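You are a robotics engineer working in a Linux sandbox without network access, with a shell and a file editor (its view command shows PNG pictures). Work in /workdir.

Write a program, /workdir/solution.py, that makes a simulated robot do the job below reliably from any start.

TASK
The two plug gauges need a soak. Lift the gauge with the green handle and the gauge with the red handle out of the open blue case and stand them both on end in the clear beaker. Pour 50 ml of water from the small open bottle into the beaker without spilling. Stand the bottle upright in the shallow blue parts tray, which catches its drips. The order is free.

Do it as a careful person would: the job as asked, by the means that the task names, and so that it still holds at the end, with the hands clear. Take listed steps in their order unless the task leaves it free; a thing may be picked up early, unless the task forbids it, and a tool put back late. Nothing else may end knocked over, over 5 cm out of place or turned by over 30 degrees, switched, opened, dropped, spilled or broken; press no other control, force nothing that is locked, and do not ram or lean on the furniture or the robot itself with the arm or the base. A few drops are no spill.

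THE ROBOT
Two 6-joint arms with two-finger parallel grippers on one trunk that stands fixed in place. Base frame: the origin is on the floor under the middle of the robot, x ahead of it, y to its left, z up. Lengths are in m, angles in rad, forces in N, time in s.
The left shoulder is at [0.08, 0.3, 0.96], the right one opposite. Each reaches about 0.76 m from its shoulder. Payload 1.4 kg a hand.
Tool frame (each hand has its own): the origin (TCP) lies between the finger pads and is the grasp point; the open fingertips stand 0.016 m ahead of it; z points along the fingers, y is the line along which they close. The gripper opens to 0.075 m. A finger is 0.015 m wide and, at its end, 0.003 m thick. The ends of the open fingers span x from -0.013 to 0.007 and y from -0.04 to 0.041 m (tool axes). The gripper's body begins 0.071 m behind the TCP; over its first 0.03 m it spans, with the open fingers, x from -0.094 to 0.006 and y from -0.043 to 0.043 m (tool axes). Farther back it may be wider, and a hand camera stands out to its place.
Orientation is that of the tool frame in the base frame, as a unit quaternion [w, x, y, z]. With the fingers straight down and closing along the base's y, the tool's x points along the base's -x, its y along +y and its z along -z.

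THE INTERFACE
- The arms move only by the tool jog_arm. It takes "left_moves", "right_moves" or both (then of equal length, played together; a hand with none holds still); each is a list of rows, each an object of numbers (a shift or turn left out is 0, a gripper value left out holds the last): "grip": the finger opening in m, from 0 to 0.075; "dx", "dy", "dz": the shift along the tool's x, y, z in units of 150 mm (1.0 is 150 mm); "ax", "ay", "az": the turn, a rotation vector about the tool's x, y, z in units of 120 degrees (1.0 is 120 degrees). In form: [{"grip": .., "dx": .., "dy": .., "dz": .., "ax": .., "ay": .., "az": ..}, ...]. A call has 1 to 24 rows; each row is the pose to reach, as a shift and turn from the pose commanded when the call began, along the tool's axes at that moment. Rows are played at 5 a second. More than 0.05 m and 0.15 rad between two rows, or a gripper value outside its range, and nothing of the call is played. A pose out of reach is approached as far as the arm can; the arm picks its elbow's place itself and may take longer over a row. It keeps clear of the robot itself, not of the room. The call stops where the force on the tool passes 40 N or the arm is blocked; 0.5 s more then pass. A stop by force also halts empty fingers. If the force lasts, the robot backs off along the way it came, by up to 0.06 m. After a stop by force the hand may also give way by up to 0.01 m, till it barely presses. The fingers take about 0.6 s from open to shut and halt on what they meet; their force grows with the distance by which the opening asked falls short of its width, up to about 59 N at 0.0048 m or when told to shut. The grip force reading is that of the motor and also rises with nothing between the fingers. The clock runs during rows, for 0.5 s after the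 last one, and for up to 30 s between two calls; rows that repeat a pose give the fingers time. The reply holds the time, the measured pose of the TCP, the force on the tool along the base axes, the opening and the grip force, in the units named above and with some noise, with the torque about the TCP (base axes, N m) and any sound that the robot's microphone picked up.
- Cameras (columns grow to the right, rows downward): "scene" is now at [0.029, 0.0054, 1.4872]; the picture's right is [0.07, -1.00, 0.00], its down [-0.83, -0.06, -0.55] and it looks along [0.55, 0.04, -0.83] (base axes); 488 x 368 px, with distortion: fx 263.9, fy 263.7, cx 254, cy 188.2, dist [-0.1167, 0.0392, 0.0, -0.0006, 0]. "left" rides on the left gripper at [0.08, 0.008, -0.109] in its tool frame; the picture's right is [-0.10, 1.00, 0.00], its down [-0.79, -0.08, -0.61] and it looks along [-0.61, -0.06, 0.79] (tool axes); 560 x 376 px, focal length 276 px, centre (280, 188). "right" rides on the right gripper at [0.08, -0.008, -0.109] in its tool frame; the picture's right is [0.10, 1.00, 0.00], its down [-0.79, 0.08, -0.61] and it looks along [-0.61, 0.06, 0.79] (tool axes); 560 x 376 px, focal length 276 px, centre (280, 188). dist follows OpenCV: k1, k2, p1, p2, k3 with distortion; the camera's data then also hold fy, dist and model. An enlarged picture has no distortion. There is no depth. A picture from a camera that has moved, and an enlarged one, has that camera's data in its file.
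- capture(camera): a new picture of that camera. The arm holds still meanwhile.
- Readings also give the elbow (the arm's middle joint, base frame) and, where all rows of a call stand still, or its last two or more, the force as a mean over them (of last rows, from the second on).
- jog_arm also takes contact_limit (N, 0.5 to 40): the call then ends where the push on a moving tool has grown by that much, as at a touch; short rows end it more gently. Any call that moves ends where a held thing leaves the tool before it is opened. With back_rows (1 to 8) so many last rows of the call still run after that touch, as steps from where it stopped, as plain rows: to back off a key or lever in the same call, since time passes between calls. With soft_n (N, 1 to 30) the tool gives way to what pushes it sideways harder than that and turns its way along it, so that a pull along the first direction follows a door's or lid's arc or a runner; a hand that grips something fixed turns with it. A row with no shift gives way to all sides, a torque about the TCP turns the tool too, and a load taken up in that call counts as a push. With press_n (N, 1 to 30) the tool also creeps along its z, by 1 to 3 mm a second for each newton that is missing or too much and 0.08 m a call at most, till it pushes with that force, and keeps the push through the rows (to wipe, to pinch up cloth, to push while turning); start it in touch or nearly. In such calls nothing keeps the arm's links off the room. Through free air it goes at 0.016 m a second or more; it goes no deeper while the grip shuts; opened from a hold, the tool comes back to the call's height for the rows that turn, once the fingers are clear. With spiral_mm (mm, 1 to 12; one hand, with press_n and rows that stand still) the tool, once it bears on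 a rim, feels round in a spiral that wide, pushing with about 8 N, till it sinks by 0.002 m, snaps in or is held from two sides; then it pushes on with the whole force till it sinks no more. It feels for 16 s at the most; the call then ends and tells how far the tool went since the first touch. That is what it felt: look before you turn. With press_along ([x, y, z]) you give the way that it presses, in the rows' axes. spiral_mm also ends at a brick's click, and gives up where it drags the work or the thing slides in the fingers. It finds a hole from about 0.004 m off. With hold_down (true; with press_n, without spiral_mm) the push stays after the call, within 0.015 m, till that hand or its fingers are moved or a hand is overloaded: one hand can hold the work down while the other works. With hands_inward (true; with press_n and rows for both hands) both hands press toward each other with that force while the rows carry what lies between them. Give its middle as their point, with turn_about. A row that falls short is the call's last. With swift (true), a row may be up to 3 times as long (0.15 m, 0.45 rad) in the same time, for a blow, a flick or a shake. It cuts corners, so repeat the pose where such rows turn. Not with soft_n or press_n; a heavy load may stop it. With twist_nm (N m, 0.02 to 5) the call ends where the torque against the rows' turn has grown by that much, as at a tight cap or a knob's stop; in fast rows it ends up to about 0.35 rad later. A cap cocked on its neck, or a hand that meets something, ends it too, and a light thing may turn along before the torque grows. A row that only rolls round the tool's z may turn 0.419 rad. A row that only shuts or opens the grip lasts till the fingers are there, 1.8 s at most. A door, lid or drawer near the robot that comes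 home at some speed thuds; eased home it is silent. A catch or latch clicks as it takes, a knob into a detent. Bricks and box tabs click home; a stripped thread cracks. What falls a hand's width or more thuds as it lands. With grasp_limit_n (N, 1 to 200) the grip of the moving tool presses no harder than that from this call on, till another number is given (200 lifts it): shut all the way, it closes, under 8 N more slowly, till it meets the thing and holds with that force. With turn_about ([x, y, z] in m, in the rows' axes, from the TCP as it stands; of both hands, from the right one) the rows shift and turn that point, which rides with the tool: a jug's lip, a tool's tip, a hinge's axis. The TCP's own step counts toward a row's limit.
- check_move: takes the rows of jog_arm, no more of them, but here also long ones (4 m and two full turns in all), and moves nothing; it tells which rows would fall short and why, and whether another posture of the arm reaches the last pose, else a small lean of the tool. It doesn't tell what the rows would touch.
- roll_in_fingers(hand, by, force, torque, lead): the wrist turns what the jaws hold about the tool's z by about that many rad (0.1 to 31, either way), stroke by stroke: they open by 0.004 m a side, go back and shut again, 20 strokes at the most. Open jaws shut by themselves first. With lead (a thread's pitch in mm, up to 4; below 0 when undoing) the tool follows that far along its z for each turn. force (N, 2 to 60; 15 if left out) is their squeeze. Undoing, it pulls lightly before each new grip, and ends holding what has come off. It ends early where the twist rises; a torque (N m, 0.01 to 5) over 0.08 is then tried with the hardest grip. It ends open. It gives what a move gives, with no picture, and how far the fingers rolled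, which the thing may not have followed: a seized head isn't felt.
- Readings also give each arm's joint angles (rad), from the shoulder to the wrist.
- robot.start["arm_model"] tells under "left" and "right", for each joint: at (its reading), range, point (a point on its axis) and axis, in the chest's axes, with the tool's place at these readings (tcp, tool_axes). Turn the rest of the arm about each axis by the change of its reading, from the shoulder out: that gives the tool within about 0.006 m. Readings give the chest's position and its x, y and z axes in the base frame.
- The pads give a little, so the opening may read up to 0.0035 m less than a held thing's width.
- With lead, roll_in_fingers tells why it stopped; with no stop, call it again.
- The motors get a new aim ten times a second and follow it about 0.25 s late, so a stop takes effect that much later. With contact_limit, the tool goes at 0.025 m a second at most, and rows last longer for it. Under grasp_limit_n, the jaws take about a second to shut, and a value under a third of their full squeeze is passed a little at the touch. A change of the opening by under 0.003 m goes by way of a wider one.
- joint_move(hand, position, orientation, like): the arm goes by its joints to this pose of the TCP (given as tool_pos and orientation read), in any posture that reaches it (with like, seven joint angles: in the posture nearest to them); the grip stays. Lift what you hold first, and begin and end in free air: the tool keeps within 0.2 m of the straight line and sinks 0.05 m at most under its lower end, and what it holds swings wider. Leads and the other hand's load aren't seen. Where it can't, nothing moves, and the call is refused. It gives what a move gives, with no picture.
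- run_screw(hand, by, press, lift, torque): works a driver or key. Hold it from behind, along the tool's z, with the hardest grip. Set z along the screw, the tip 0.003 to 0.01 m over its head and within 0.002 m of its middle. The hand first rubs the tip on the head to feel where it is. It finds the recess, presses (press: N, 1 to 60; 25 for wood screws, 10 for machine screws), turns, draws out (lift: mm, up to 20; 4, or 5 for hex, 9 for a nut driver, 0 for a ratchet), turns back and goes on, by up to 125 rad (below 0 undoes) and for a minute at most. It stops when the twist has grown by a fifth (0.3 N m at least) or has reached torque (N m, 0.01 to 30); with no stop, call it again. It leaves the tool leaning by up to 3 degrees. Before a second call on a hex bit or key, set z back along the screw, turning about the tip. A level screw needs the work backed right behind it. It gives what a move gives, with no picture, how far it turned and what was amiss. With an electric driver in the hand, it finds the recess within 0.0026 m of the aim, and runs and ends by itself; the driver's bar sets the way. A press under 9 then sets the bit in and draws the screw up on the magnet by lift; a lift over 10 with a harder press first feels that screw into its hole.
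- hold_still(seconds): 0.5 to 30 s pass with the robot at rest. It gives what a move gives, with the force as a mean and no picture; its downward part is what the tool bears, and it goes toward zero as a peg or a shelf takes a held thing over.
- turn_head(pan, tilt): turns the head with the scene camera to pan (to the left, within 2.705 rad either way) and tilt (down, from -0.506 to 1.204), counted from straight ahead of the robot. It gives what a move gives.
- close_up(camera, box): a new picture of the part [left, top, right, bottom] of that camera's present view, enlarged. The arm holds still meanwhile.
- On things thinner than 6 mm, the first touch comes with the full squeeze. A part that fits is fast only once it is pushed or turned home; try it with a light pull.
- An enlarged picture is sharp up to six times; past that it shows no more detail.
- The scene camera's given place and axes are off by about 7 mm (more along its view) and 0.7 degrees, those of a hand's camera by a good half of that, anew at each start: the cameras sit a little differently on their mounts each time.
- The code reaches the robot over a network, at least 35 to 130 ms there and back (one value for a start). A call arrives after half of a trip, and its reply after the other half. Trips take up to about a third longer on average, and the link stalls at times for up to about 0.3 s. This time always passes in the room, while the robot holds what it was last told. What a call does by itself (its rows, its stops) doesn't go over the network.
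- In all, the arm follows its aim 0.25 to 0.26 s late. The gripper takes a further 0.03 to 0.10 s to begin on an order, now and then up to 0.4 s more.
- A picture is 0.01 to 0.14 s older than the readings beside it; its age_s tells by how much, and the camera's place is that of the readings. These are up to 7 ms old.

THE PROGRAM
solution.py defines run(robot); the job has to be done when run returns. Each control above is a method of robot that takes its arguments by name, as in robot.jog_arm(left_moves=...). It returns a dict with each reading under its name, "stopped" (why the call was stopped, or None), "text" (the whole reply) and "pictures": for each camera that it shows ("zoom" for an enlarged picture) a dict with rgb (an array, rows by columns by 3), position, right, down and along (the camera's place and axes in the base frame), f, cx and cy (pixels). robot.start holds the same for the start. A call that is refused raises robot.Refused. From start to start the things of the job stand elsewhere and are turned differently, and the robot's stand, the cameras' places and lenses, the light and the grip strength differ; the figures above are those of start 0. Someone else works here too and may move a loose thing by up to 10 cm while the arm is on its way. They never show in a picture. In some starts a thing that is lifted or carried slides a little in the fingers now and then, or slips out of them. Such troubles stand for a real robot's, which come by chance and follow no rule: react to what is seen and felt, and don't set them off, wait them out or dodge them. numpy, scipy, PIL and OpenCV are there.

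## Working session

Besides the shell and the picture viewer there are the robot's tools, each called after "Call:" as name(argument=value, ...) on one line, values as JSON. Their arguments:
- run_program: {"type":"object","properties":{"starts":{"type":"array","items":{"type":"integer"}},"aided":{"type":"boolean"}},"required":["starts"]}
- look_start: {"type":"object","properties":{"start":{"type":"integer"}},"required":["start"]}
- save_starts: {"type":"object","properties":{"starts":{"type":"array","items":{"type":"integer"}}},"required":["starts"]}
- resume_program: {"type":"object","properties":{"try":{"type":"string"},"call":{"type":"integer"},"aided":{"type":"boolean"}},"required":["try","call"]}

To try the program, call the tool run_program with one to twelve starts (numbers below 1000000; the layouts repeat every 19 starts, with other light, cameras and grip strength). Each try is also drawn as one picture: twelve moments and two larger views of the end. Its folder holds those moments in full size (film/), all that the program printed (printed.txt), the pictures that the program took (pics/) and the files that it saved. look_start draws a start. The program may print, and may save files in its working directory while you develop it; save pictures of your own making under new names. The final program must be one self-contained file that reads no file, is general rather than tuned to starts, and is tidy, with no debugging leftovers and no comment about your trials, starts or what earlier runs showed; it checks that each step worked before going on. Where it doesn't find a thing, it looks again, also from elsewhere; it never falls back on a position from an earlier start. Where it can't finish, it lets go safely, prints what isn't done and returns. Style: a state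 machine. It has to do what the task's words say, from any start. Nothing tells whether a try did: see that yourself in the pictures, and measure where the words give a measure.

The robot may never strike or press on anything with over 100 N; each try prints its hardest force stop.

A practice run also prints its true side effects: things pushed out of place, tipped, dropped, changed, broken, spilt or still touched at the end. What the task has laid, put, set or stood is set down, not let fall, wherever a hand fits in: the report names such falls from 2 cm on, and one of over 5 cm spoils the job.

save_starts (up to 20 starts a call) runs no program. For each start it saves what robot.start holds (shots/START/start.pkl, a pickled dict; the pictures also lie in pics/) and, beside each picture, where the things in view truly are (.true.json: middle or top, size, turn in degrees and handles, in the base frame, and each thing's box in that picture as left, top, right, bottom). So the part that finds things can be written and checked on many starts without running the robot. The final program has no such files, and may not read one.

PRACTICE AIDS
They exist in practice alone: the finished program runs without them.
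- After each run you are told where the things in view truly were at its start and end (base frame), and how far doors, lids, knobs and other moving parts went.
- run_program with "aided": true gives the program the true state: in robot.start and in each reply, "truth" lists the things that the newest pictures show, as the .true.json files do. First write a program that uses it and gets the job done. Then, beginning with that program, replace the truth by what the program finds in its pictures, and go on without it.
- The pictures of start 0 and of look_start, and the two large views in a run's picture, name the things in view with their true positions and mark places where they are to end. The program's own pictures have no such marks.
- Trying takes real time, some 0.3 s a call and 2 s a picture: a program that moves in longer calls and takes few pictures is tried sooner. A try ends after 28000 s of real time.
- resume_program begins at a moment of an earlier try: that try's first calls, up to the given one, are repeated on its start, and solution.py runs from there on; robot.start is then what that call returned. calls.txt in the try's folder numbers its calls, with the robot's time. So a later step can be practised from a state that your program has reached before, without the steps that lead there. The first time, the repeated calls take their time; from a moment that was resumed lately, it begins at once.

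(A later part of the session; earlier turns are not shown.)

```bash
cd /workdir && for s in 1 3 6; do echo "== $s"; grep -n -E "DROP|PICKED|Setback|setback|pick" runs/030_start$s/log.txt | cut -c1-230; done; cat src/dev.py
```

```text
== 1
15:[11 19s] plan_pick (0.02, 0, 0, -1, 0) (np.float64(0.035), 0.029)
21:[14 53s] PICKED after 0 setbacks
23:[14 59s] DROP 1 case tool [ 0.4542 -0.1143  0.9561]
31:[21 64s] plan_pick (0.02, -12, 0, 1, 0) (np.float64(0.035), 0.029)
38:[25 102s] PICKED after 0 setbacks
40:[25 107s] DROP 2 case tool [ 0.5019 -0.1566  0.9354]
48:[32 113s] plan_pick (0.02, -12, 0, 1, 0) (np.float64(0.035), 0.029)
55:[36 148s] PICKED after 0 setbacks
57:[36 156s] DROP 3 lay tool [ 0.4847 -0.3205  0.9597]
65:[43 160s] plan_pick (0.005, -12, 0, 1, 0) (np.float64(0.035), 0.029)
72:[47 188s] PICKED after 0 setbacks
74:[47 194s] DROP 4 case tool [ 0.5198 -0.198   0.9431]
82:[54 200s] plan_pick (-0.012, -12, 0, 1, 0) (np.float64(0.035), 0.029)
90:[59 239s] PICKED after 0 setbacks
92:[59 245s] DROP 5 case tool [ 0.502  -0.2141  0.9392]
100:[66 251s] plan_pick (-0.012, -12, 0, 1, 0) (np.float64(0.035), 0.029)
111:[75 278s] plan_pick (-0.012, -12, 0, 1, 0) (np.float64(0.035), 0.029)
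122:[84 304s] plan_pick (-0.012, -12, 0, 1, 0) (np.float64(0.035), 0.029)
133:[93 330s] plan_pick (-0.012, -12, 0, 1, 0) (np.float64(0.035), 0.029)
144:[102 357s] plan_pick (0.005, 0, 9, -1, 0) (np.float64(0.035), 0.029)
150:[105 389s] PICKED after 0 setbacks
152:[105 395s] DROP 6 case tool [ 0.4579 -0.2005  0.9403]
160:[112 400s] plan_pick (0.02, -12, 0, 1, 0) (np.float64(0.035), 0.029)
167:[116 430s] PICKED after 0 setbacks
169:[116 436s] DROP 7 case tool [ 0.4642 -0.1569  0.9511]
177:[123 441s] plan_pick (0.005, -12, 0, 1, 0.004) (np.float64(0.035), 0.029)
192:[133 482s] plan_pick (-0.012, -12, 0, 1, 0.004) (np.float64(0.035), 0.029)
200:[138 520s] PICKED after 1 setbacks
== 3
15:[11 18s] plan_pick (0.02, 0, 0, 1, 0) (np.float64(0.035), 0.029)
22:[15 50s] PICKED after 0 setbacks
24:[15 59s] DROP 1 lay tool [ 0.4476 -0.2636  0.9572]
32:[22 64s] plan_pick (0.02, 0, 0, 1, 0) (np.float64(0.035), 0.029)
43:[31 86s] plan_pick (0.02, -12, 0, 1, 0) (np.float64(0.035), 0.029)
50:[35 117s] PICKED after 1 setbacks
52:[35 125s] DROP 2 lay tool [ 0.4241 -0.2661  0.9502]
60:[42 130s] plan_pick (0.005, 0, 0, 1, 0) (np.float64(0.035), 0.029)
66:[45 155s] PICKED after 0 setbacks
68:[45 162s] DROP 3 lay tool [ 0.4452 -0.3502  0.9482]
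76:[52 166s] plan_pick (0.005, 0, 0, 1, 0) (np.float64(0.035), 0.029)
82:[55 191s] PICKED after 0 setbacks
84:[55 198s] DROP 4 lay tool [ 0.4048 -0.2728  0.9498]
92:[62 202s] plan_pick (-0.0245, 34, 0, 1, 0) (np.float64(0.035), 0.029)
98:[65 231s] PICKED after 0 setbacks
100:[65 239s] DROP 5 case tool [ 0.4179 -0.1122  0.9454]
108:[72 244s] plan_pick (0.005, 12, 0, -1, -0.013) (np.float64(0.053000000000000005), 0.029)
122:[81 285s] plan_pick (-0.012, 12, 0, -1, 0) (np.float64(0.053000000000000005), 0.019)
128:[84 316s] PICKED after 1 setbacks
131:[86 324s] DROP 6 lay tool [ 0.4351 -0.298   0.9092]
139:[93 330s] plan_pick (-0.0245, 34, 0, 1, 0) (np.float64(0.035), 0.029)
145:[96 356s] PICKED after 0 setbacks
147:[96 364s] DROP 7 case tool [ 0.458  -0.111   0.9338]
155:[103 370s] plan_pick (0.005, 12, 0, -1, 0.013) (np.float64(0.035), 0.029)
162:[107 406s] PICKED after 0 setbacks
== 6
15:[11 19s] plan_pick (0.02, -12, 0, 1, 0) (np.float64(0.035), 0.029)
22:[15 54s] PICKED after 0 setbacks
24:[15 63s] DROP 1 case tool [ 0.4889 -0.1015  0.9531]
32:[22 69s] plan_pick (0.02, -12, 0, 1, 0) (np.float64(0.035), 0.023)
38:[25 102s] PICKED after 0 setbacks
40:[25 109s] DROP 2 case tool [ 0.4814 -0.216   0.9423]
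48:[32 115s] plan_pick (0.02, 0, 0, 1, 0.007) (np.float64(0.035), 0.029)
64:[43 162s] plan_pick (0.02, 0, 0, 1, 0.01) (np.float64(0.035), 0.029)
80:[54 206s] plan_pick (-0.012, 0, -9, 1, -0.013) (np.float64(0.035), 0.029)
87:[58 243s] PICKED after 2 setbacks
89:[58 250s] DROP 3 lay tool [ 0.4953 -0.3396  0.9534]
97:[65 253s] plan_pick (0.005, -12, 0, 1, 0) (np.float64(0.035), 0.029)
104:[69 283s] PICKED after 0 setbacks
106:[69 288s] DROP 4 lay tool [ 0.4825 -0.3917  0.9545]
114:[76 292s] plan_pick (0.005, -12, 0, 1, 0) (np.float64(0.035), 0.029)
121:[80 321s] PICKED after 0 setbacks
123:[80 329s] DROP 5 case tool [ 0.5219 -0.1979  0.9489]
131:[87 333s] plan_pick (0.02, -12, -9, 1, 0) (np.float64(0.035), 0.029)
138:[91 365s] PICKED after 0 setbacks
140:[91 372s] DROP 6 lay tool [ 0.501  -0.3251  0.949 ]
148:[98 376s] plan_pick (0.005, 12, 0, -1, 0) (np.float64(0.035), 0.029)
159:[107 399s] plan_pick (0.005, 0, 0, -1, 0) (np.float64(0.035), 0.029)
165:[110 426s] PICKED after 1 setbacks
167:[110 433s] DROP 7 case tool [ 0.4616 -0.2324  0.9373]
175:[117 437s] plan_pick (-0.0245, 34, 0, 1, 0) (np.float64(0.035), 0.029)
181:[120 464s] PICKED after 0 setbacks


# ---- development only
import pickle, time, traceback, functools
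np.set_printoptions(precision=4,suppress=True,linewidth=200)
SHOTS=[]; TR={}; LOG=open('log.txt','w'); JOB=[None]
mm=lambda v:np.round(np.array(v,float)*1000,1)
def note(*a): print(f'[{len(SHOTS)} {JOB[0].link.readings["t"]:.0f}s]',*a,file=LOG,flush=True)
_call=Link.call
def call(self,name,**k):
    r=_call(self,name,**k)
    for t in r.get('truth',[]): TR[t['name']]=t
    if name in('capture','close_up'):
        pic=dict(list(r['pictures'].values())[0]); pic['rgb']=cv2.imencode('.png',pic['rgb'][...,::-1])[1].tobytes()
        j=JOB[0]; arm={'left':j.left,'right':j.right}.get(k['camera'])
        SHOTS.append(dict(tag=STATE[0],cam=k['camera'],zoom=name=='close_up',pic=pic,truth={t['name']:t for t in r.get('truth',[])},read={a:b for a,b in self.readings.items() if a not in('pictures','truth','text','arm_model')},
            rerr=tuple(j.right.error),misfit=arm and arm.camera.misfit.copy(),error=arm and tuple(arm.error),hb=j.held_bottle and tuple(j.held_bottle),hg=j.held_gauge and tuple(j.held_gauge),ml=j.ml,colour=j.colour,lay={a:b and tuple(b) for a,b in vars(j.layout).items()}))
    elif 'sound' in r['text'].lower() and name!='x':
        note('SOUND',[l for l in r['text'].split('\n') if 'sound' in l.lower()])
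    return r
Link.call=call
STATE=['']
def wrap(owner,name,after):
    f=getattr(owner,name) if owner else globals()[name]
    @functools.wraps(f)
    def g(*a,**k):
        r=f(*a,**k)
        try:
            t=after(r,*a,**k)
            if t is not None: note(name,t)
        except Exception as e: note(name,'note failed',repr(e))
        return r
    setattr(owner,name,g) if owner else globals().__setitem__(name,g)
def state(name):
    f=getattr(Job,name)
    def g(self):
        STATE[0]=name; note('==',name,self.task)
        try: return f(self)
        except Setback as e: note('SETBACK',e); raise
    setattr(Job,name,g)
for n in 'get_ready survey recover finish grip_bottle tip_bottle pour right_bottle stand_bottle put_bottle_back post_watch carry_gauge aim_gauge grip_anew seek_gauge grip_gauge lay_gauge stand_gauge'.split(): state(n)
def hp(R): return f"{heading_of(R[:,2]):.0f}/{-math.degrees(math.asin(R[2,2])):.0f}"
def tc(n): return np.array(TR[n]['centre']) if n in TR else np.full(3,np.nan)
def scene_off(): return np.r_[(JOB[0].layout.beaker.p-axis())[:2],0]
def axis(): return tc('sample beaker')-0.002*level(TR['sample beaker']['yaw']+180) if 'sample beaker' in TR else np.full(3,np.nan)
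def tr(n): t=TR.get(n); return t and f"true tilt {t['tilt']} z {t['foot_top_z']} at {mm(tc(n)-axis())[:2]}"
wrap(None,'fit_fingertips',lambda r,v,gap,tool:f'{r and mm(relative(r.p,tool))}')
wrap(None,'fit_rim',lambda r,*a:f'{r.pose.p[:2]} {r.share:.2f}' if r.share<0.6 else None)
wrap(None,'fit_standing_bottle',lambda r,*a:f'{r.pose.p[:2]} {r.share:.2f}' if r.share<0.55 else None)
wrap(None,'fit_near_bottle',lambda r,v,g,w:f'{r and mm(placed(.07*UP,r)-placed(.07*UP,g))} {r and r.R[:,2]}')
wrap(None,'fit_held_bottle',lambda r,v,g,sl:f'{mm((placed(.07*UP,r.pose)-placed(.07*UP,g))@JOB[0].left.pose.R)} {angle_between(r.pose.R[:,2],g.R[:,2]):.1f}deg {r.share:.2f} est-true {mm(placed(.07*UP,r.pose)-tc("small water bottle")-scene_off())} tilt {angle_between(r.pose.R[:,2],UP):.1f} {tr("small water bottle")}')
wrap(None,'fit_near_foot',lambda r,v,g:f'{r.share:.2f} el {90-angle_between(v.pose.p-g.p,g.R[:,2]):.0f}')
wrap(None,'fit_near_rim',lambda r,v,g:f'{r.share:.2f} el {90-angle_between(v.pose.p-placed(RIM[2]*UP,r.pose),r.pose.R[:,2]):.0f} rim off {mm(placed(RIM[2]*UP,r.pose)-placed(RIM[2]*UP,g))}')
wrap(None,'plan_watch',lambda r,*a:r and hp(r.R))
SH=[]
wrap(None,'spot_held_gauge',lambda r,*a:SH.append(round(r.share,2)))
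wrap(None,'cross_sights',lambda r,*a:f'shares {SH[-2:]} discord {mm(r[2])} lean {np.degrees(r[1][:2]).round(1)}')
wrap(Job,'sight_gauge',lambda r,j,w:f'{hp(j.right.pose.R)} by {mm(r)} error {mm(j.right.error.p)} {np.degrees(turn_vector(j.right.error.R)).round(1)} est-true {held_err(j.right)}')
wrap(Arm,'creep',lambda r,a,*p:f'off {mm(a.pose.p-p[-1].p)} lag {mm(a.pose.p-a.goal.p)} elbow {a.q[2]:.2f}')
def held_err(a):
    j=JOB[0]
    if a is j.right and j.held_gauge: return mm(placed([.013,0,0],composed(a.pose,j.held_gauge))-tc(j.colour+" plug gauge")-scene_off())
wrap(Arm,'learn_error',lambda r,a,*x:None if a.side=='right' else f'{mm(a.error.p)} {np.degrees(turn_vector(a.error.R)).round(1)} scene off {mm(scene_off())}')
wrap(None,'fit_foot_ring',lambda r,v,g:f'{mm(r.pose.p-JOB[0].layout.beaker.p)[:2]} {r.share:.2f} ml before {JOB[0].ml:.1f}'+(f' tilt {angle_between(composed(JOB[0].left.pose,JOB[0].held_bottle).R[:,2],UP):.1f}' if JOB[0].held_bottle else ''))
wrap(None,'plan_pour',lambda r,*a:r and f'{r.toward} {r.skew} {mm(r.lifts)} stream {mm(r.stream_room())}')
wrap(None,'plan_bottle_grip',lambda r,*a:r and hp(r[2].R))
def stand_note(r,a,lay,h,st,*x):
    if STATE[0]=='seek_gauge': return
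    if r is None: return 'None'
    d=r.way_down[-1]; P=placed(np.r_[gripper_points(.019)[gripper_points(.019)[:,2]>-.06],placed(GAUGE,h)],d)
    return f'{hp(d.R)} {hp(r.middle.R)[-3:]} {hp(r.high.R)[-3:]} score {mm(r.score)} room {mm(room_in_beaker(P-lay.beaker.p))} {[float(mm(room_from_gauge(o,P))) for o in st]} foot {mm((placed(GAUGE_FOOT,composed(d,h))-lay.beaker.p)@turn_about(UP,heading_of(d.R[:,2])))} lean {angle_between(d.R@h.R[:,0],-UP):.0f}'
wrap(None,'plan_gauge_stand',stand_note)
wrap(None,'plan_slant',lambda r,*a:r)
wrap(None,'plan_pick',lambda r,*a:r and STATE[0]=='grip_gauge' and f'{tuple(r.style)} {r[1:]}' or None)
wrap(None,'likeness',lambda r,*a:f'{r:.2f}' if r<0.75 else None)
wrap(None,'fit_lying_gauge',lambda r,v,c,g,*a:f'{r.pose.p[:2]} {heading_of(r.pose.R[:,0]):.0f} {r.share:.2f} est-true {mm(r.pose.p-tc(c+" plug gauge"))}')
wrap(None,'fit_near_gauge',lambda r,v,c,g,w:f'{r and mm(r.p-g.p)} {r and round(heading_of(r.R[:,0]),1)}')
wrap(None,'fit_held_gauge',lambda r,v,c,g:f'{mm((r.pose.p-g.p)@g.R)} {angle_between(r.pose.R[:,0],g.R[:,0]):.1f}deg {r.share:.2f} end {mm(relative(placed([-.027,0,0],r.pose),JOB[0].right.pose))} slant {math.degrees(math.asin(r.pose.R[:,0]@JOB[0].right.pose.R[:,2])):.0f} est-true {mm(placed([.013,0,0],r.pose)-tc(c+" plug gauge")-scene_off())} lean {angle_between(r.pose.R[:,0],-UP):.0f} {tr(c+" plug gauge")}')
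wrap(None,'find_standing_gauge',lambda r,v,c,b,f,l:r and f'{c} foot {mm(placed(GAUGE_FOOT,r)-b.p)} top {mm(placed([-.027,0,0],r)-b.p)} lean {angle_between(r.R[:,0],-UP):.0f} est-true {mm(placed([.013,0,0],r)-tc(c+" plug gauge")-scene_off())} {tr(c+" plug gauge")}')
ZS=[]
_play=Arm.play
def play(self,*a,**k):
    _play(self,*a,**k); ZS.append(self.pose.p[2])
Arm.play=play
_ltt=Arm.lower_till_touch
def ltt(self,*a,**k):
    ZS[:]=[self.pose.p[2]]; lag=self.pose.p[2]-self.goal.p[2]; r=_ltt(self,*a,**k)
    note('lower_till_touch',f'{r} at {self.pose.p} lag {mm(lag)} pressing {mm(self.pose.p-self.goal.p)} steps {mm(-np.diff(ZS))}'); return r
Arm.lower_till_touch=ltt
wrap(Arm,'set_gap',lambda r,a,*x,**k:f'{a.side} {a.gap} short {mm(a.pose.p-a.goal.p)} beaker {axis()[:2]}')
wrap(Arm,'squeeze',lambda r,a,*x,**k:f'{a.side} {a.gap} short {mm(a.pose.p-a.goal.p)}')
wrap(Job,'inspect_beaker',lambda r,j:f'ml {j.ml:.1f} '+' '.join(f'{n} {p and p.p[:2].round(3)}' for n,p in vars(j.layout).items()))
def run(robot):
    j=JOB[0]=Job(robot)
    for t in robot.start.get('truth',[]): TR[t['name']]=t
    try:
        DEV(j); j.run()
    except Exception: traceback.print_exc(file=LOG); print('CRASH'); 
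    finally: pickle.dump(SHOTS,open('shots.pkl','wb')); LOG.flush()
def DEV(j): pass
```

```bash
cd /workdir && sed -n 92,215p runs/030_start1/log.txt | cut -c1-210 | grep -v -E "inspect_beaker|fit_foot_ring|== survey|== recover"
```

```text
[59 245s] DROP 5 case tool [ 0.502  -0.2141  0.9392]
[63 251s] == seek_gauge stand the red gauge
[65 251s] fit_lying_gauge [ 0.4851 -0.1976] 71 0.51 est-true [  5.1   7.4 -13. ]
[66 251s] fit_lying_gauge [ 0.5345 -0.137 ] 91 0.66 est-true [-10.5  13.   -0. ]
[66 251s] plan_slant 34
[66 251s] == grip_gauge stand the red gauge
[66 251s] plan_pick (-0.012, -12, 0, 1, 0) (np.float64(0.035), 0.029)
[68 271s] fit_near_gauge None None
[68 271s] SETBACK the gauge is not where it was
[72 278s] == seek_gauge stand the red gauge
[74 278s] fit_lying_gauge [ 0.4851 -0.1976] 71 0.53 est-true [  5.1   7.4 -13. ]
[75 278s] fit_lying_gauge [ 0.5345 -0.137 ] 91 0.64 est-true [-10.5  13.   -0. ]
[75 278s] plan_slant 34
[75 278s] == grip_gauge stand the red gauge
[75 278s] plan_pick (-0.012, -12, 0, 1, 0) (np.float64(0.035), 0.029)
[77 296s] fit_near_gauge None None
[77 296s] SETBACK the gauge is not where it was
[81 304s] == seek_gauge stand the red gauge
[83 304s] fit_lying_gauge [ 0.4851 -0.1976] 71 0.51 est-true [  5.1   7.4 -13. ]
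[84 304s] fit_lying_gauge [ 0.5345 -0.1372] 91 0.62 est-true [-10.5  12.8  -0. ]
[84 304s] plan_slant 34
[84 304s] == grip_gauge stand the red gauge
[84 304s] plan_pick (-0.012, -12, 0, 1, 0) (np.float64(0.035), 0.029)
[86 322s] fit_near_gauge None None
[86 322s] SETBACK the gauge is not where it was
[90 330s] == seek_gauge stand the red gauge
[92 330s] fit_lying_gauge [ 0.4851 -0.1976] 71 0.50 est-true [  5.1   7.4 -13. ]
[93 330s] fit_lying_gauge [ 0.5345 -0.137 ] 91 0.64 est-true [-10.5  13.   -0. ]
[93 330s] plan_slant 34
[93 330s] == grip_gauge stand the red gauge
[93 330s] plan_pick (-0.012, -12, 0, 1, 0) (np.float64(0.035), 0.029)
[95 349s] fit_near_gauge None None
[95 349s] SETBACK the gauge is not where it was
[99 357s] == seek_gauge stand the green gauge
[101 357s] fit_lying_gauge [ 0.5345 -0.1372] 91 0.64 est-true [-10.5  12.8  -0. ]
[102 357s] fit_lying_gauge [ 0.4851 -0.1975] 71 0.51 est-true [  5.1   7.5 -13. ]
[102 357s] plan_slant 34
[102 357s] == grip_gauge stand the green gauge
[102 357s] plan_pick (0.005, 0, 9, -1, 0) (np.float64(0.035), 0.029)
[104 373s] fit_near_gauge [ 3.2 -0.7 -6.9] -83.8
[104 375s] set_gap right 0.0287 short [-0.6 -0.7  1.4] beaker [0.4603 0.065 ]
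[104 385s] lower_till_touch True at [ 0.5357 -0.1404  0.8965] lag 5.6 pressing [ 0.2 -0.2 12.2] steps [5.1 4.6 3.  3.8 3.1 0.2 0.3 0.2 0.1]
[104 387s] squeeze right 0.0132 short [ 0.6 -0.1 10.7]
[105 389s] fit_held_gauge [-0.6  0.   0.7] 1.1deg 0.72 end [29.6 -1.2  9.1] slant 0 est-true [ 9.7 -1.2 -3.8] lean 90 true tilt 28 z [0.918, 0.938] at [  78.7 -216. ]
[105 389s] PICKED after 0 setbacks
[105 393s] set_gap right 0.0301 short [-0.4 -1.4 -1.5] beaker [0.4603 0.065 ]
[105 395s] DROP 6 case tool [ 0.4579 -0.2005  0.9403]
[109 400s] == seek_gauge stand the green gauge
[111 400s] fit_lying_gauge [ 0.4232 -0.2029] 139 0.89 est-true [-0.8 -7.9  0.5]
[112 400s] fit_lying_gauge [ 0.4861 -0.1965] 71 0.50 est-true [  5.1   7.5 -13. ]
[112 400s] plan_slant 34
[112 400s] == grip_gauge stand the green gauge
[112 400s] plan_pick (0.02, -12, 0, 1, 0) (np.float64(0.035), 0.029)
[114 415s] fit_near_gauge [ 17.3 -12.7 -12.8] 144.0
[115 417s] fit_near_gauge [-6.5  2.6 -7.9] 143.7
[115 419s] set_gap right 0.0293 short [ 0.2  0.  -0.7] beaker [0.4603 0.065 ]
[115 427s] lower_till_touch True at [ 0.4131 -0.1969  0.8942] lag 1.3 pressing [0.3 0.5 8.2] steps [4.4 4.1 2.5 2.7 0.1 0.2 0.1]
[115 429s] squeeze right 0.0133 short [-2.2 -1.5  7.8]
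[116 430s] fit_held_gauge [-0.   0.  -1.1] 0.8deg 0.46 end [-50.4  -1.5  18.9] slant -12 est-true [14.9 -9.2 -0.7] lean 90 true tilt 87 z [0.915, 0.929] at [ -39.3 -265. ]
[116 430s] PICKED after 0 setbacks
[116 435s] set_gap right 0.0304 short [-0.6 -0.5  1.2] beaker [0.4603 0.065 ]
[116 436s] DROP 7 case tool [ 0.4642 -0.1569  0.9511]
[120 441s] == seek_gauge stand the green gauge
[122 441s] fit_lying_gauge [ 0.4849 -0.1228] 78 0.82 est-true [-8.1 13.2 -0. ]
[123 441s] fit_lying_gauge [ 0.4892 -0.1986] 64 0.60 est-true [  5.2   6.4 -13. ]
[123 441s] plan_slant 34
[123 441s] == grip_gauge stand the green gauge
[123 441s] plan_pick (0.005, -12, 0, 1, 0.004) (np.float64(0.035), 0.029)
[125 461s] fit_near_gauge [ 13.8   9.7 -14.6] -97.4
[126 465s] fit_near_gauge [ -0.4   0.4 -11.6] -97.1
[126 467s] set_gap right 0.0292 short [-16.3  -4.9   7.6] beaker [0.4603 0.065 ]
[126 471s] lower_till_touch True at [ 0.4837 -0.1295  0.9401] lag 29.8 pressing [-17.2  -5.1  38.6] steps [ 0.1  0.1 -0. ]
[126 473s] squeeze right 0.0002 short [-18.1  -1.4  38.1]
[126 473s] SETBACK the fingers missed the gauge's handle
[130 482s] == seek_gauge stand the green gauge
[132 482s] fit_lying_gauge [ 0.5008 -0.1203] 77 0.63 est-true [-8.2 13.7 -0. ]
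[133 482s] fit_lying_gauge [ 0.5164 -0.2058] 36 0.60 est-true [  4.4   0.2 -12. ]
[133 482s] plan_slant 34
[133 482s] == grip_gauge stand the green gauge
[133 482s] plan_pick (-0.012, -12, 0, 1, 0.004) (np.float64(0.035), 0.029)
[135 503s] fit_near_gauge [20.   3.9 -5.4] -98.4
[136 504s] fit_near_gauge [-13.1  -7.8 -21.5] -97.2
[137 507s] fit_near_gauge [  3.5   9.1 -10.2] -95.1
[137 510s] set_gap right 0.0295 short [-0.  -2.5 -3.4] beaker [0.4603 0.065 ]
[137 517s] lower_till_touch True at [ 0.512  -0.1129  0.9002] lag -2.1 pressing [-3.6 -3.1  7.7] steps [ 2.8 -1.   2.1  4.1  0.1  0.1]
[137 518s] squeeze right 0.0135 short [-3.6 -2.7  7.6]
[138 520s] fit_held_gauge [11.9  0.   0.2] 1.0deg 0.57 end [-7.5  0.6  9.8] slant -12 est-true [20.8 -5.1  2.5] lean 90 true tilt 30 z [0.907, 0.927] at [  37.7 -205. ]
[138 520s] PICKED after 1 setbacks
[138 520s] == lay_gauge stand the green gauge
[139 532s] fit_held_gauge [ 0.9  0.  -1. ] 0.7deg 0.79 end [-6.6 -0.7  9.6] slant -12 est-true [ 7.1 12.  -5.2] lean 90 true tilt 44 z [0.931, 0.957] at [  20.7 -405. ]
[140 532s] likeness 0.71
[140 540s] lower_till_touch True at [ 0.465  -0.3558  0.8929] lag -5.9 pressing [-7.8  0.3  1. ] steps [ 1.4  2.4  2.4  3.7  1.2 -0. ]
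[140 541s] set_gap right 0.0284 short [-5.1  0.1 -0.6] beaker [0.4603 0.065 ]
[144 548s] == finish look round
```

```bash
cd /workdir && cat src/p3_find.py
```

```text
# ------------------------------------------------------------------------------------------------------------ things

def corners(size, pose=Pose(np.zeros(3), np.eye(3))):
    return placed(np.array(list(itertools.product((-0.5, 0.5), repeat=3))) * size, pose)


def rounded_plate(length, width, radius, faces):
    rim = circle(1, 0, 16) @ turn_about(UP, 180 / 16)
    rim = radius * rim + np.sign(rim) * [length / 2 - radius, width / 2 - radius, 0]
    return np.concatenate([rim + z * UP for z in faces])


def standing(point, yaw=0.0, z=BENCH_Z):
    return Pose(np.array([point[0], point[1], z]), turn_about(UP, yaw))


def on_bench(point, area=WORK_AREA):
    return all(low < value < high for value, (low, high) in zip(point, area))


def flat_box(view, pixels, z):
    """Middle, length, width and heading of a patch that lies level at a height."""
    points = view.at_height(cv2.convexHull(pixels)[:, 0], z)
    (x, y), (a, b), angle = cv2.minAreaRect(points[:, :2].astype(np.float32))
    return np.array([x, y, z]), max(a, b), min(a, b), angle + (90 if a < b else 0)


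def at_bench_height(view, pose, height):
    """A pose stood on the bench so that a point at some height over its foot stays where the view shows it."""
    return standing(view.at_height(view.project(pose.p + height * UP), BENCH_Z + height), heading_of(pose.R[:, 0]))


def best_fit(fits):
    return max(fits, key=lambda fit: fit.share, default=Fit(None, 0.0))


def best_of(fits, least):
    """The pose of the best fit, or None if even that is poor."""
    best = best_fit(fits)
    return best.pose if best.share >= least else None


# Models. The bottle, the beaker, the tray and the case have their origin in the middle of their foot, with z up; x points
# to the case's hinge and the beaker's spout. A gauge has its origin in the middle of its handle, with x toward the steel.
TRAY = corners(TRAY_SIZE) + [0, 0, TRAY_SIZE[2] / 2]
CASE_BOX = Pose(np.array([0, 0, CASE_SIZE[2] / 2]), np.eye(3))
CASE_LID = Pose(np.array([0.087, 0, 0.091]), turn_about([0, 1, 0], LID_OPEN - 90))
CASE_SHAPE = (rounded_plate(0.126, 0.163, 0.0085, (0.001, 0.027)) + [0.001, 0, 0],
              placed(rounded_plate(0.125, 0.162, 0.006, (-0.002, 0.002)) @ turn_about([0, -1, 0], 90), CASE_LID) - 0.004 * UP)
HANDLE = np.array([(end * HANDLE_LENGTH / 2, y, z) for end in (-1, 1) for y, z, _ in circle(HANDLE_FLATS / 3 ** 0.5, 0, 6)])
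GAUGE_JOINT, GAUGE_FOOT = np.array([HANDLE_LENGTH / 2, 0, 0]), np.array([GAUGE_LENGTH - HANDLE_LENGTH / 2, 0, 0])


def find_tray(view, case):
    red, green, blue = cv2.split(np.log(cv2.GaussianBlur(view.rgb, (0, 0), 0.6) + 8))
    light = green - np.median(green)
    tint = np.clip(np.minimum.reduce([(green - red) / 0.12 - 0.35, (blue - green) / 0.05 + 2.5, light / 0.3 + 1]), 0, 1)
    fits = []
    for patch in blobs(tint > 0.5, 3):
        middle, length, width, yaw = flat_box(view, patch, BENCH_Z + TRAY_SIZE[2] / 2)
        if on_bench(middle) and 0.1 < length < 0.2 and 0.07 < width < 0.15 and flat_distance(middle, case.p) > 0.1:
            fits += [fit_outline(view, tint, silhouette(TRAY), standing(middle, yaw + extra), (0.02, 0.02, 0, 0, 0, 0.3), (6, 3))
                     for extra in (0, 90)]
    return best_of(fits, 0.55)


def fit_case(view, guess):
    paint, outline = view.paint("case"), silhouette(*CASE_SHAPE)
    pose = fit_outline(view, paint, outline, guess, (0.02, 0.02, 0.008, 0, 0, 0.2), (12, 6, 3, 2)).pose
    return at_bench_height(view, pose, 0.012)


def find_case(view):
    """The pose in which the open case best covers a patch of its colour; None if it covers none well."""
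    def cover(pose, patch):
        covered = view.mask(*(placed(part, pose) for part in CASE_SHAPE))
        return Fit(pose, 2 * covered[tuple(patch.T.astype(int)[::-1])].sum() / (covered.sum() + len(patch)))

    fits = []
    for patch in blobs(ndimage.binary_fill_holes(view.paint("case") > 0.5), 3)[:3]:
        middle = view.at_height(patch.mean(axis=0), BENCH_Z + 0.052)
        if on_bench(middle) and len(patch) * view.pixel_size(middle) ** 2 > 0.012:
            guesses = [cover(standing(middle - 0.045 * level(yaw), yaw), patch) for yaw in range(0, 360, 20)]
            fits += [cover(fit_case(view, guess.pose), patch) for guess in sorted(guesses, key=lambda fit: fit.share)[-3:]]
    return best_of(fits, 0.75)


def label_outline(view, pose):
    """The outline of the side of the bottle's label that faces the camera."""
    eye = relative(view.pose.p, pose)
    half = math.degrees(math.acos(min(BOTTLE_RADIUS / math.hypot(*eye[:2]), 0.9)))
    arc = np.array([BOTTLE_RADIUS * level(heading_of(eye) + a) for a in np.linspace(-half, half, 25)])
    return traced(view, pose, np.r_[arc + LABEL_SPAN[0] * UP, arc[::-1] + LABEL_SPAN[1] * UP])


def spot_bottles(view):
    """Places where a label's colour shows in a wide view."""
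    patches = blobs(view.paint("faint label") > 0.5, 5)
    places = [(view.at_height(p.mean(axis=0), BENCH_Z + np.mean(LABEL_SPAN)), len(p)) for p in patches]
    return [standing(p + 0.01 * unit(p * [1, 1, 0])) for p, area in places if on_bench(p) and area * view.pixel_size(p) ** 2 > 2e-4]


def fit_standing_bottle(view, guess):
    return fit_outline(view, view.paint("faint label"), label_outline, guess, (0.02, 0.02, 0, 0, 0, 0), (24, 12, 6, 3))


def aimed_at(view, pose, point, patch):
    """A pose swung about the camera till a point of the model shows in the middle of a patch."""
    low, high = patch.min(axis=0), patch.max(axis=0)
    swing = turn_between(placed(point, pose) - view.pose.p, view.rays((low + high) / 2))
    return Pose(view.pose.p + swing @ (pose.p - view.pose.p), swing @ pose.R)


def fit_near_bottle(view, guess, within):
    """The bottle in a hand's view, where its label shows within some distance of the guess."""
    paint, middle = view.paint("label"), np.array([0, 0, np.mean(LABEL_SPAN)])
    size = view.pixel_size(placed(middle, guess))
    guesses = [aimed_at(view, guess, middle, patch) for patch in blobs(paint > 0.5, 5) if len(patch) * size ** 2 > 4e-4]
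    return best_of((fit_outline(view, paint, label_outline, g, (0.02, 0.02, 0.02, 0.015, 0.015, 0), (16, 10, 6, 3))
                    for g in guesses if np.linalg.norm(g.p - guess.p) < within), 0.45)


def fit_held_bottle(view, guess, slides):
    paint, spread = view.paint("label"), (0.003, 0.003, 0.012, 0, 0, 0)
    return best_fit(fit_outline(view, paint, label_outline, shifted(guess, -slid * guess.R[:, 2]), spread, (20, 10, 5, 3))
                    for slid in slides)


def steel_first(view, pose):
    """A gauge's pose with x toward the end where the shiny steel shows."""
    shade = view.shade()
    strip = np.array([[(HANDLE_LENGTH / 2 + x, y, 0) for y in np.linspace(-0.007, 0.007, 15)] for x in np.linspace(0.007, 0.019, 7)])
    ways = [pose, Pose(pose.p, pose.R @ turn_about(UP, 180))]
    return max(ways, key=lambda way: np.median(np.abs(np.diff(view.sample(shade, placed(strip, way)), 2)).mean(axis=1)))


def spot_gauges(view, colour):
    """Poses of the patches that could be a gauge's handle lying down, whole or cut in two by something in front."""
    def small(patches):
        boxes = [(patch, *flat_box(view, patch, BENCH_Z + 0.01)) for patch in patches]
        return [(patch, length, Pose(middle, turn_about(UP, yaw))) for patch, middle, length, width, yaw in boxes
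                if on_bench(middle, GAUGE_AREA) and length < 0.085 and width < 0.032]
    found = small(blobs(view.paint(colour) > 0.5, 2))
    found += small(np.concatenate([a[0], b[0]]) for a, b in itertools.combinations(found[:3], 2))
    return [pose for _, length, pose in found if length > 0.025]


def fit_lying_gauge(view, colour, guess, screens):
    """Fit the part of a lying gauge's handle that the screening obstacles leave in sight."""
    def in_sight(pose):
        marks = silhouette(HANDLE)(view, pose)
        sights = placed(marks[:, :3], pose)[:, None] + np.outer(np.arange(0.004, 0.06, 0.002), unit(view.pose.p - pose.p))
        return marks, screens.distances(sights).min(axis=1) > 0.001

    pose, share = fit_outline(view, view.paint(colour), lambda _, pose: np.compress(*in_sight(pose)[::-1], axis=0), guess,
                              (0.01, 0.01, 0, 0, 0, 0.1), (16, 8, 4, 3, 3))
    return Fit(pose, share * math.sqrt(in_sight(pose)[1].mean()))


def band_outline(band, arc=180):
    """The outline of a level band, within some degrees of its side that is far from the camera."""
    inner, outer, height = band

    def outline(view, pose):
        marks = np.concatenate([traced(view, pose, circle(radius, height, 120), 60) * [1, 1, 1, side, side]
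                                for radius, side in ((inner, -1), (outer, 1))])
        away = unit(-relative(view.pose.p, pose)[:2])
        return marks[marks[:, :2] @ away >= np.hypot(*marks[:, :2].T) * math.cos(math.radians(arc))]
    return outline


def rim_outline(width):
    """The outline of the dark line of some width that runs along the beaker's rim and spout."""
    spout = SPOUT_LENGTH * np.clip(1 - np.abs((np.arange(0, 360, 3) + 180) % 360 - 180) / SPOUT_ARC, 0, 1) ** 1.5
    line = circle(np.mean(RIM[:2]) + spout, RIM[2], 120)

    def outline(view, pose):
        marks = traced(view, pose, line, 60)
        across = width / 2 * marks[:, 3:] @ view.pose.R[:, :2].T @ pose.R
        return np.concatenate([np.c_[marks[:, :3] + side * across, side * marks[:, 3:]] for side in (-1, 1)])
    return outline


def ring_scores(view, band, places, widest=0.008):
    """How well a dark band shows where `places` puts the points of a beaker, for each of its many choices."""
    inner, outer, height = band
    size = view.pixel_size(np.median(places(height * UP[None]), axis=0)[0])
    dark = cv2.GaussianBlur(view.dark_lines(widest / size), (0, 0), 0.0009 / size)
    on, *off = (view.sample(dark, places(circle((inner + outer) / 2 + beside, height))).mean(axis=1)
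                for beside in (0, -0.007, 0.007))
    return on - np.mean(off, axis=0)


def spot_beakers(view):
    """The likeliest places of the beaker in a wide view: it shows as a dark ring in its foot and a dark rim."""
    grid = np.stack(np.meshgrid(*(np.arange(*span, 0.003) for span in WORK_AREA), [BENCH_Z]), axis=-1).reshape(-1, 3)
    scores = ring_scores(view, FOOT_RING, lambda points: grid[:, None] + points)
    grid, scores = grid[np.argsort(scores)[-1500:]], np.sort(scores)[-1500:]
    scores += ring_scores(view, RIM, lambda points: grid[:, None] + points)
    places = []
    for place in grid[np.argsort(-scores)]:
        if len(places) < 3 and all(flat_distance(place, other) > 0.03 for other in places):
            places.append(place)
    return [standing(place) for place in places]


def refit_rim(view, guess):
    """The beaker as its rim shows it from afar, from a close guess."""
    outline = rim_outline(RIM[1] - RIM[0])
    pose, share = fit_outline(view, -view.shade(), outline, guess, (0.008, 0.008, 0.008, 0, 0, 0.3), (7, 4, 3), 0.12)
    return Fit(at_bench_height(view, pose, RIM[2]), share)


def fit_rim(view, guess):
    place = fit_outline(view, -view.shade(), band_outline(RIM), guess, (0.01, 0.01, 0, 0, 0, 0), (14, 7), 0.12).pose.p
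    return best_fit(refit_rim(view, standing(place, yaw)) for yaw in range(0, 360, 30))


def refraction(view, beaker):
    """How far the beaker's foot ring seems to shift, away from the camera, for each ml of water."""
    sight = unit(beaker.p - view.pose.p)
    sine = math.hypot(*sight[:2])
    slope = math.tan(math.asin(sine)) - math.tan(math.asin(sine / WATER_INDEX))
    return unit(sight * [1, 1, 0]) * slope * 1e-6 / (math.pi * BEAKER_BORE ** 2)


def fit_foot_ring(view, guess):
    """The foot ring as it seems to lie, without its near side, which water may hide."""
    return fit_outline(view, -view.shade(), band_outline(FOOT_RING, 125), guess, (0.004, 0.004, 0, 0, 0, 0), (9, 5, 3, 3), 0.08)


def spot_near_beaker(view, guess, band, widest, degrees):
    """The guess swung about a hand's camera, by some degrees at most, till a band of the beaker meets the picture's."""
    angles = np.radians(np.linspace(-degrees, degrees, 111))
    swings = Rotation.from_rotvec([view.pose.R @ (a, b, 0) for a in angles for b in angles]).as_matrix()
    eye = view.pose.p
    scores = ring_scores(view, band, lambda points: eye + (placed(points, guess) - eye) @ swings.transpose(0, 2, 1), widest)
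    swing = swings[np.argmax(scores)]
    return Pose(eye + swing @ (guess.p - eye), swing @ guess.R)


def fit_near_rim(view, guess):
    """The beaker in the view of a hand that looks at its mouth from the side."""
    dark = view.dark_lines(0.003 / view.pixel_size(guess.p))
    return fit_outline(view, dark, rim_outline(0.0008), guess, (0.015, 0.015, 0.015, 0.04, 0.04, 0.2), (20, 10, 6, 4, 4), 0.1)


def fit_near_foot(view, guess):
    """The dry beaker in a hand's view. Seen flatly through the glass, its foot ring seems a little smaller."""
    scale = min(1 - 0.0026 * (angle_between(view.pose.p - guess.p, guess.R[:, 2]) - 43), 1)
    band = np.multiply(FOOT_RING, scale)
    return fit_outline(view, -view.shade(1.0), band_outline(band), guess, (0.015, 0.015, 0.015, 0.05, 0.05, 0), (10, 6, 4, 4), 0.08)


def fit_near_gauge(view, colour, guess, within):
    """A lying gauge in a hand's view, where its handle shows within some distance of the guess."""
    paint, size, fits = view.paint(colour), view.pixel_size(guess.p), []
    for patch in blobs(paint > 0.5, 3):
        middle, length, width, yaw = flat_box(view, patch, guess.p[2])
        if 2e-4 < len(patch) * size ** 2 < 2e-3 and flat_distance(middle, guess.p) < within:
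            yaw += 180 * (level(yaw) @ guess.R[:, 0] < 0)
            pose = aimed_at(view, Pose(guess.p, turn_about(UP, yaw)), np.zeros(3), patch)
            fits.append(fit_outline(view, paint, silhouette(HANDLE), pose, (0.015, 0.015, 0.015, 0.2, 0.04, 0.1), (14, 8, 4, 3)))
    return best_of(fits, 0.6)


def fit_fingertips(views, gaps, tool):
    """The tool's pose as the fingertips show it in two views that differ only in the gap."""
    tips = [np.array([(x, side * (gap / 2 + y), z - TIP_ROUNDING) for z, edge, thick in FINGER[:4]
                      for x in (edge, FINGER_BACK) for y in (0, thick)]) for side in (-1, 1) for gap in gaps]

    def outline(view, pose):
        marks = silhouette(*tips)(view, pose)
        return marks[marks[:, 2] > -0.02]
    change = views[0].shade() - views[1].shade()
    change = np.abs(change - np.median(change))
    guesses = [shifted(tool, tool.R @ (x, y, 0)) for x in (-0.006, 0, 0.006) for y in (-0.005, 0, 0.005)]
    return best_of((fit_outline(views[0], change, outline, guess, (0.005, 0.005, 0.005, 0, 0, 0), (10, 6, 3, 2), 0.15)
                    for guess in guesses), 0.4)


def fit_held_gauge(view, colour, guess):
    paint = view.paint(colour)
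    return max((fit_outline(view, paint, silhouette(HANDLE), shifted(guess, slid * guess.R[:, 0]),
                            (0.006, 0, 0.001, 0, 0.02, 0), (16, 8, 4, 3)) for slid in (0, 0.008, -0.008)), key=lambda fit: fit.share)


def lower_handle(view, pose):
    marks = silhouette(HANDLE)(view, pose)
    return marks[marks[:, 0] > -0.008]


def spot_held_gauge(bare, view, colour, guess, within):
    """Fit a held gauge in the view of a camera that stands still; the fit says nothing about its distance.

    The gauge shows as a change from the bare view: a coloured handle that ends in lighter steel.
    """
    rays = view.rays(np.dstack(np.meshgrid(*map(np.arange, view.size))))
    before = np.dstack([bare.sample(channel, view.pose.p + rays) for channel in cv2.split(bare.rgb)])
    change = cv2.GaussianBlur(np.log((view.rgb + 8) / (before + 8)), (0, 0), 1.2)
    change = np.minimum(np.abs(change - np.median(change, axis=(0, 1))).max(axis=2) / 0.3, 1)
    joint, down = placed(GAUGE_JOINT, guess), guess.R[:, 0]
    side, sight = unit(np.cross(down, joint - view.pose.p)), turn_between(UP, joint - view.pose.p)
    shifts = np.array(list(itertools.product(np.arange(-within, within, 0.0008), repeat=2))) @ sight[:, :2].T

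    def mean(image, alongs, besides):
        points = [joint + along * down + beside * side for along, beside in itertools.product(alongs, besides)]
        return view.sample(image, shifts[:, None] + points).mean(axis=1)

    handle, steel = (np.linspace(-0.02, -0.004, 4), (-0.005, 0, 0.005)), (np.linspace(0.009, 0.027, 5), (-0.003, 0, 0.003))
    around = (handle[0], (-0.0095, 0.0095)), (steel[0], (-0.0075, 0.0075)), ((0.035, 0.039), steel[1])
    paint, shade = view.paint(colour), view.shade(1.2)
    scores = mean(change, *handle) + mean(change, *steel) - 2 * np.mean([mean(change, *part) for part in around], axis=0)
    scores += mean(paint, *handle) - mean(paint, *steel) + np.clip(mean(shade, *steel) - mean(shade, *handle), 0, 0.7)
    guess = shifted(guess, shifts[np.argmax(scores)])
    return fit_outline(view, paint * change, lower_handle, guess, (0.004, 0.004, 0.004, 0, 0.07, 0.07), (10, 6, 4, 3))


def cross_sights(views, gauges):
    """The place of a gauge's joint and its direction, from its poses in two views, and how far the views disagree."""
    rays = [unit(placed(GAUGE_JOINT, gauge) - view.pose.p) for view, gauge in zip(views, gauges)]
    across = [np.eye(3) - np.outer(ray, ray) for ray in rays]
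    joint = np.linalg.solve(sum(across), sum(part @ view.pose.p for part, view in zip(across, views)))
    way = unit(np.cross(*(np.cross(ray, gauge.R[:, 0]) for ray, gauge in zip(rays, gauges))))
    return joint, way * np.sign(-way[2]), 2 * np.linalg.norm(across[0] @ (joint - views[0].pose.p))


def find_standing_gauge(view, colour, beaker, likely_foot, least):
    """The pose of a gauge that stands in the beaker, upright or leaning on the wall, if `least` of its handle shows."""
    paint = cv2.GaussianBlur(view.paint(colour), (0, 0), 0.003 / view.pixel_size(beaker.p))
    feet = np.concatenate([circle(r, BEAKER_FLOOR + 0.001, 1 + int(r / 0.0003)) for r in np.arange(0, 0.029, 0.002)])
    wall = circle(BEAKER_BORE - HANDLE_RADIUS, 0, 48)
    leaning = np.repeat(feet[::3], len(wall), axis=0)
    feet, tops = np.r_[feet, leaning], np.r_[feet, np.tile(wall, (len(feet[::3]), 1))]
    tops[:, 2] = feet[:, 2] + np.sqrt(GAUGE_LENGTH ** 2 - ((tops - feet)[:, :2] ** 2).sum(axis=1))
    down = (feet - tops) / GAUGE_LENGTH
    on, off = (view.sample(paint, beaker.p + tops[:, None] + down[:, None] * np.array(marks)[:, None]).mean(axis=1)
               for marks in (np.linspace(0.002, HANDLE_LENGTH - 0.002, 8), [-0.011, HANDLE_LENGTH + 0.011]))
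    shown = on - 0.4 * off
    slid = np.hypot(*(feet + tops)[:, :2].T) + 0.005  # a leaning gauge's foot tends to slide to the opposite wall
    odds = np.where(down[:, 2] < -0.9999, 0.015 - np.hypot(*(feet - likely_foot)[:, :2].T), -slid / 2)
    best = np.argmax(shown + 4 * odds)
    if shown[best] < least:
        return None
    return Pose(beaker.p + tops[best] + down[best] * HANDLE_LENGTH / 2, turn_between([1, 0, 0], down[best]))
```

```bash
cd /workdir && cat /tmp/w1.py; python /tmp/w1.py 3 030_start1:64,67,121,124,125,131
```

```text
exec(open('/workdir/tools/lib.py').read())
ims=[]
def bgr(s): return np.ascontiguousarray(s['pic']['rgb'][...,::-1])
def tag(a,t):
    a=a.copy(); cv2.putText(a,t,(4,14),0,.45,(0,255,255),1); return a
for spec in sys.argv[2:]:
    run,idx=spec.split(':'); S=shots('029_start'+run if '_' not in run else run)
    for i in idx.split(','):
        s=S[int(i)]; ims.append(tag(bgr(s),f"{run}:{i} {s['tag']} {s['cam']}"))
mont('/workdir/view/a.png',ims,int(sys.argv[1]))
```

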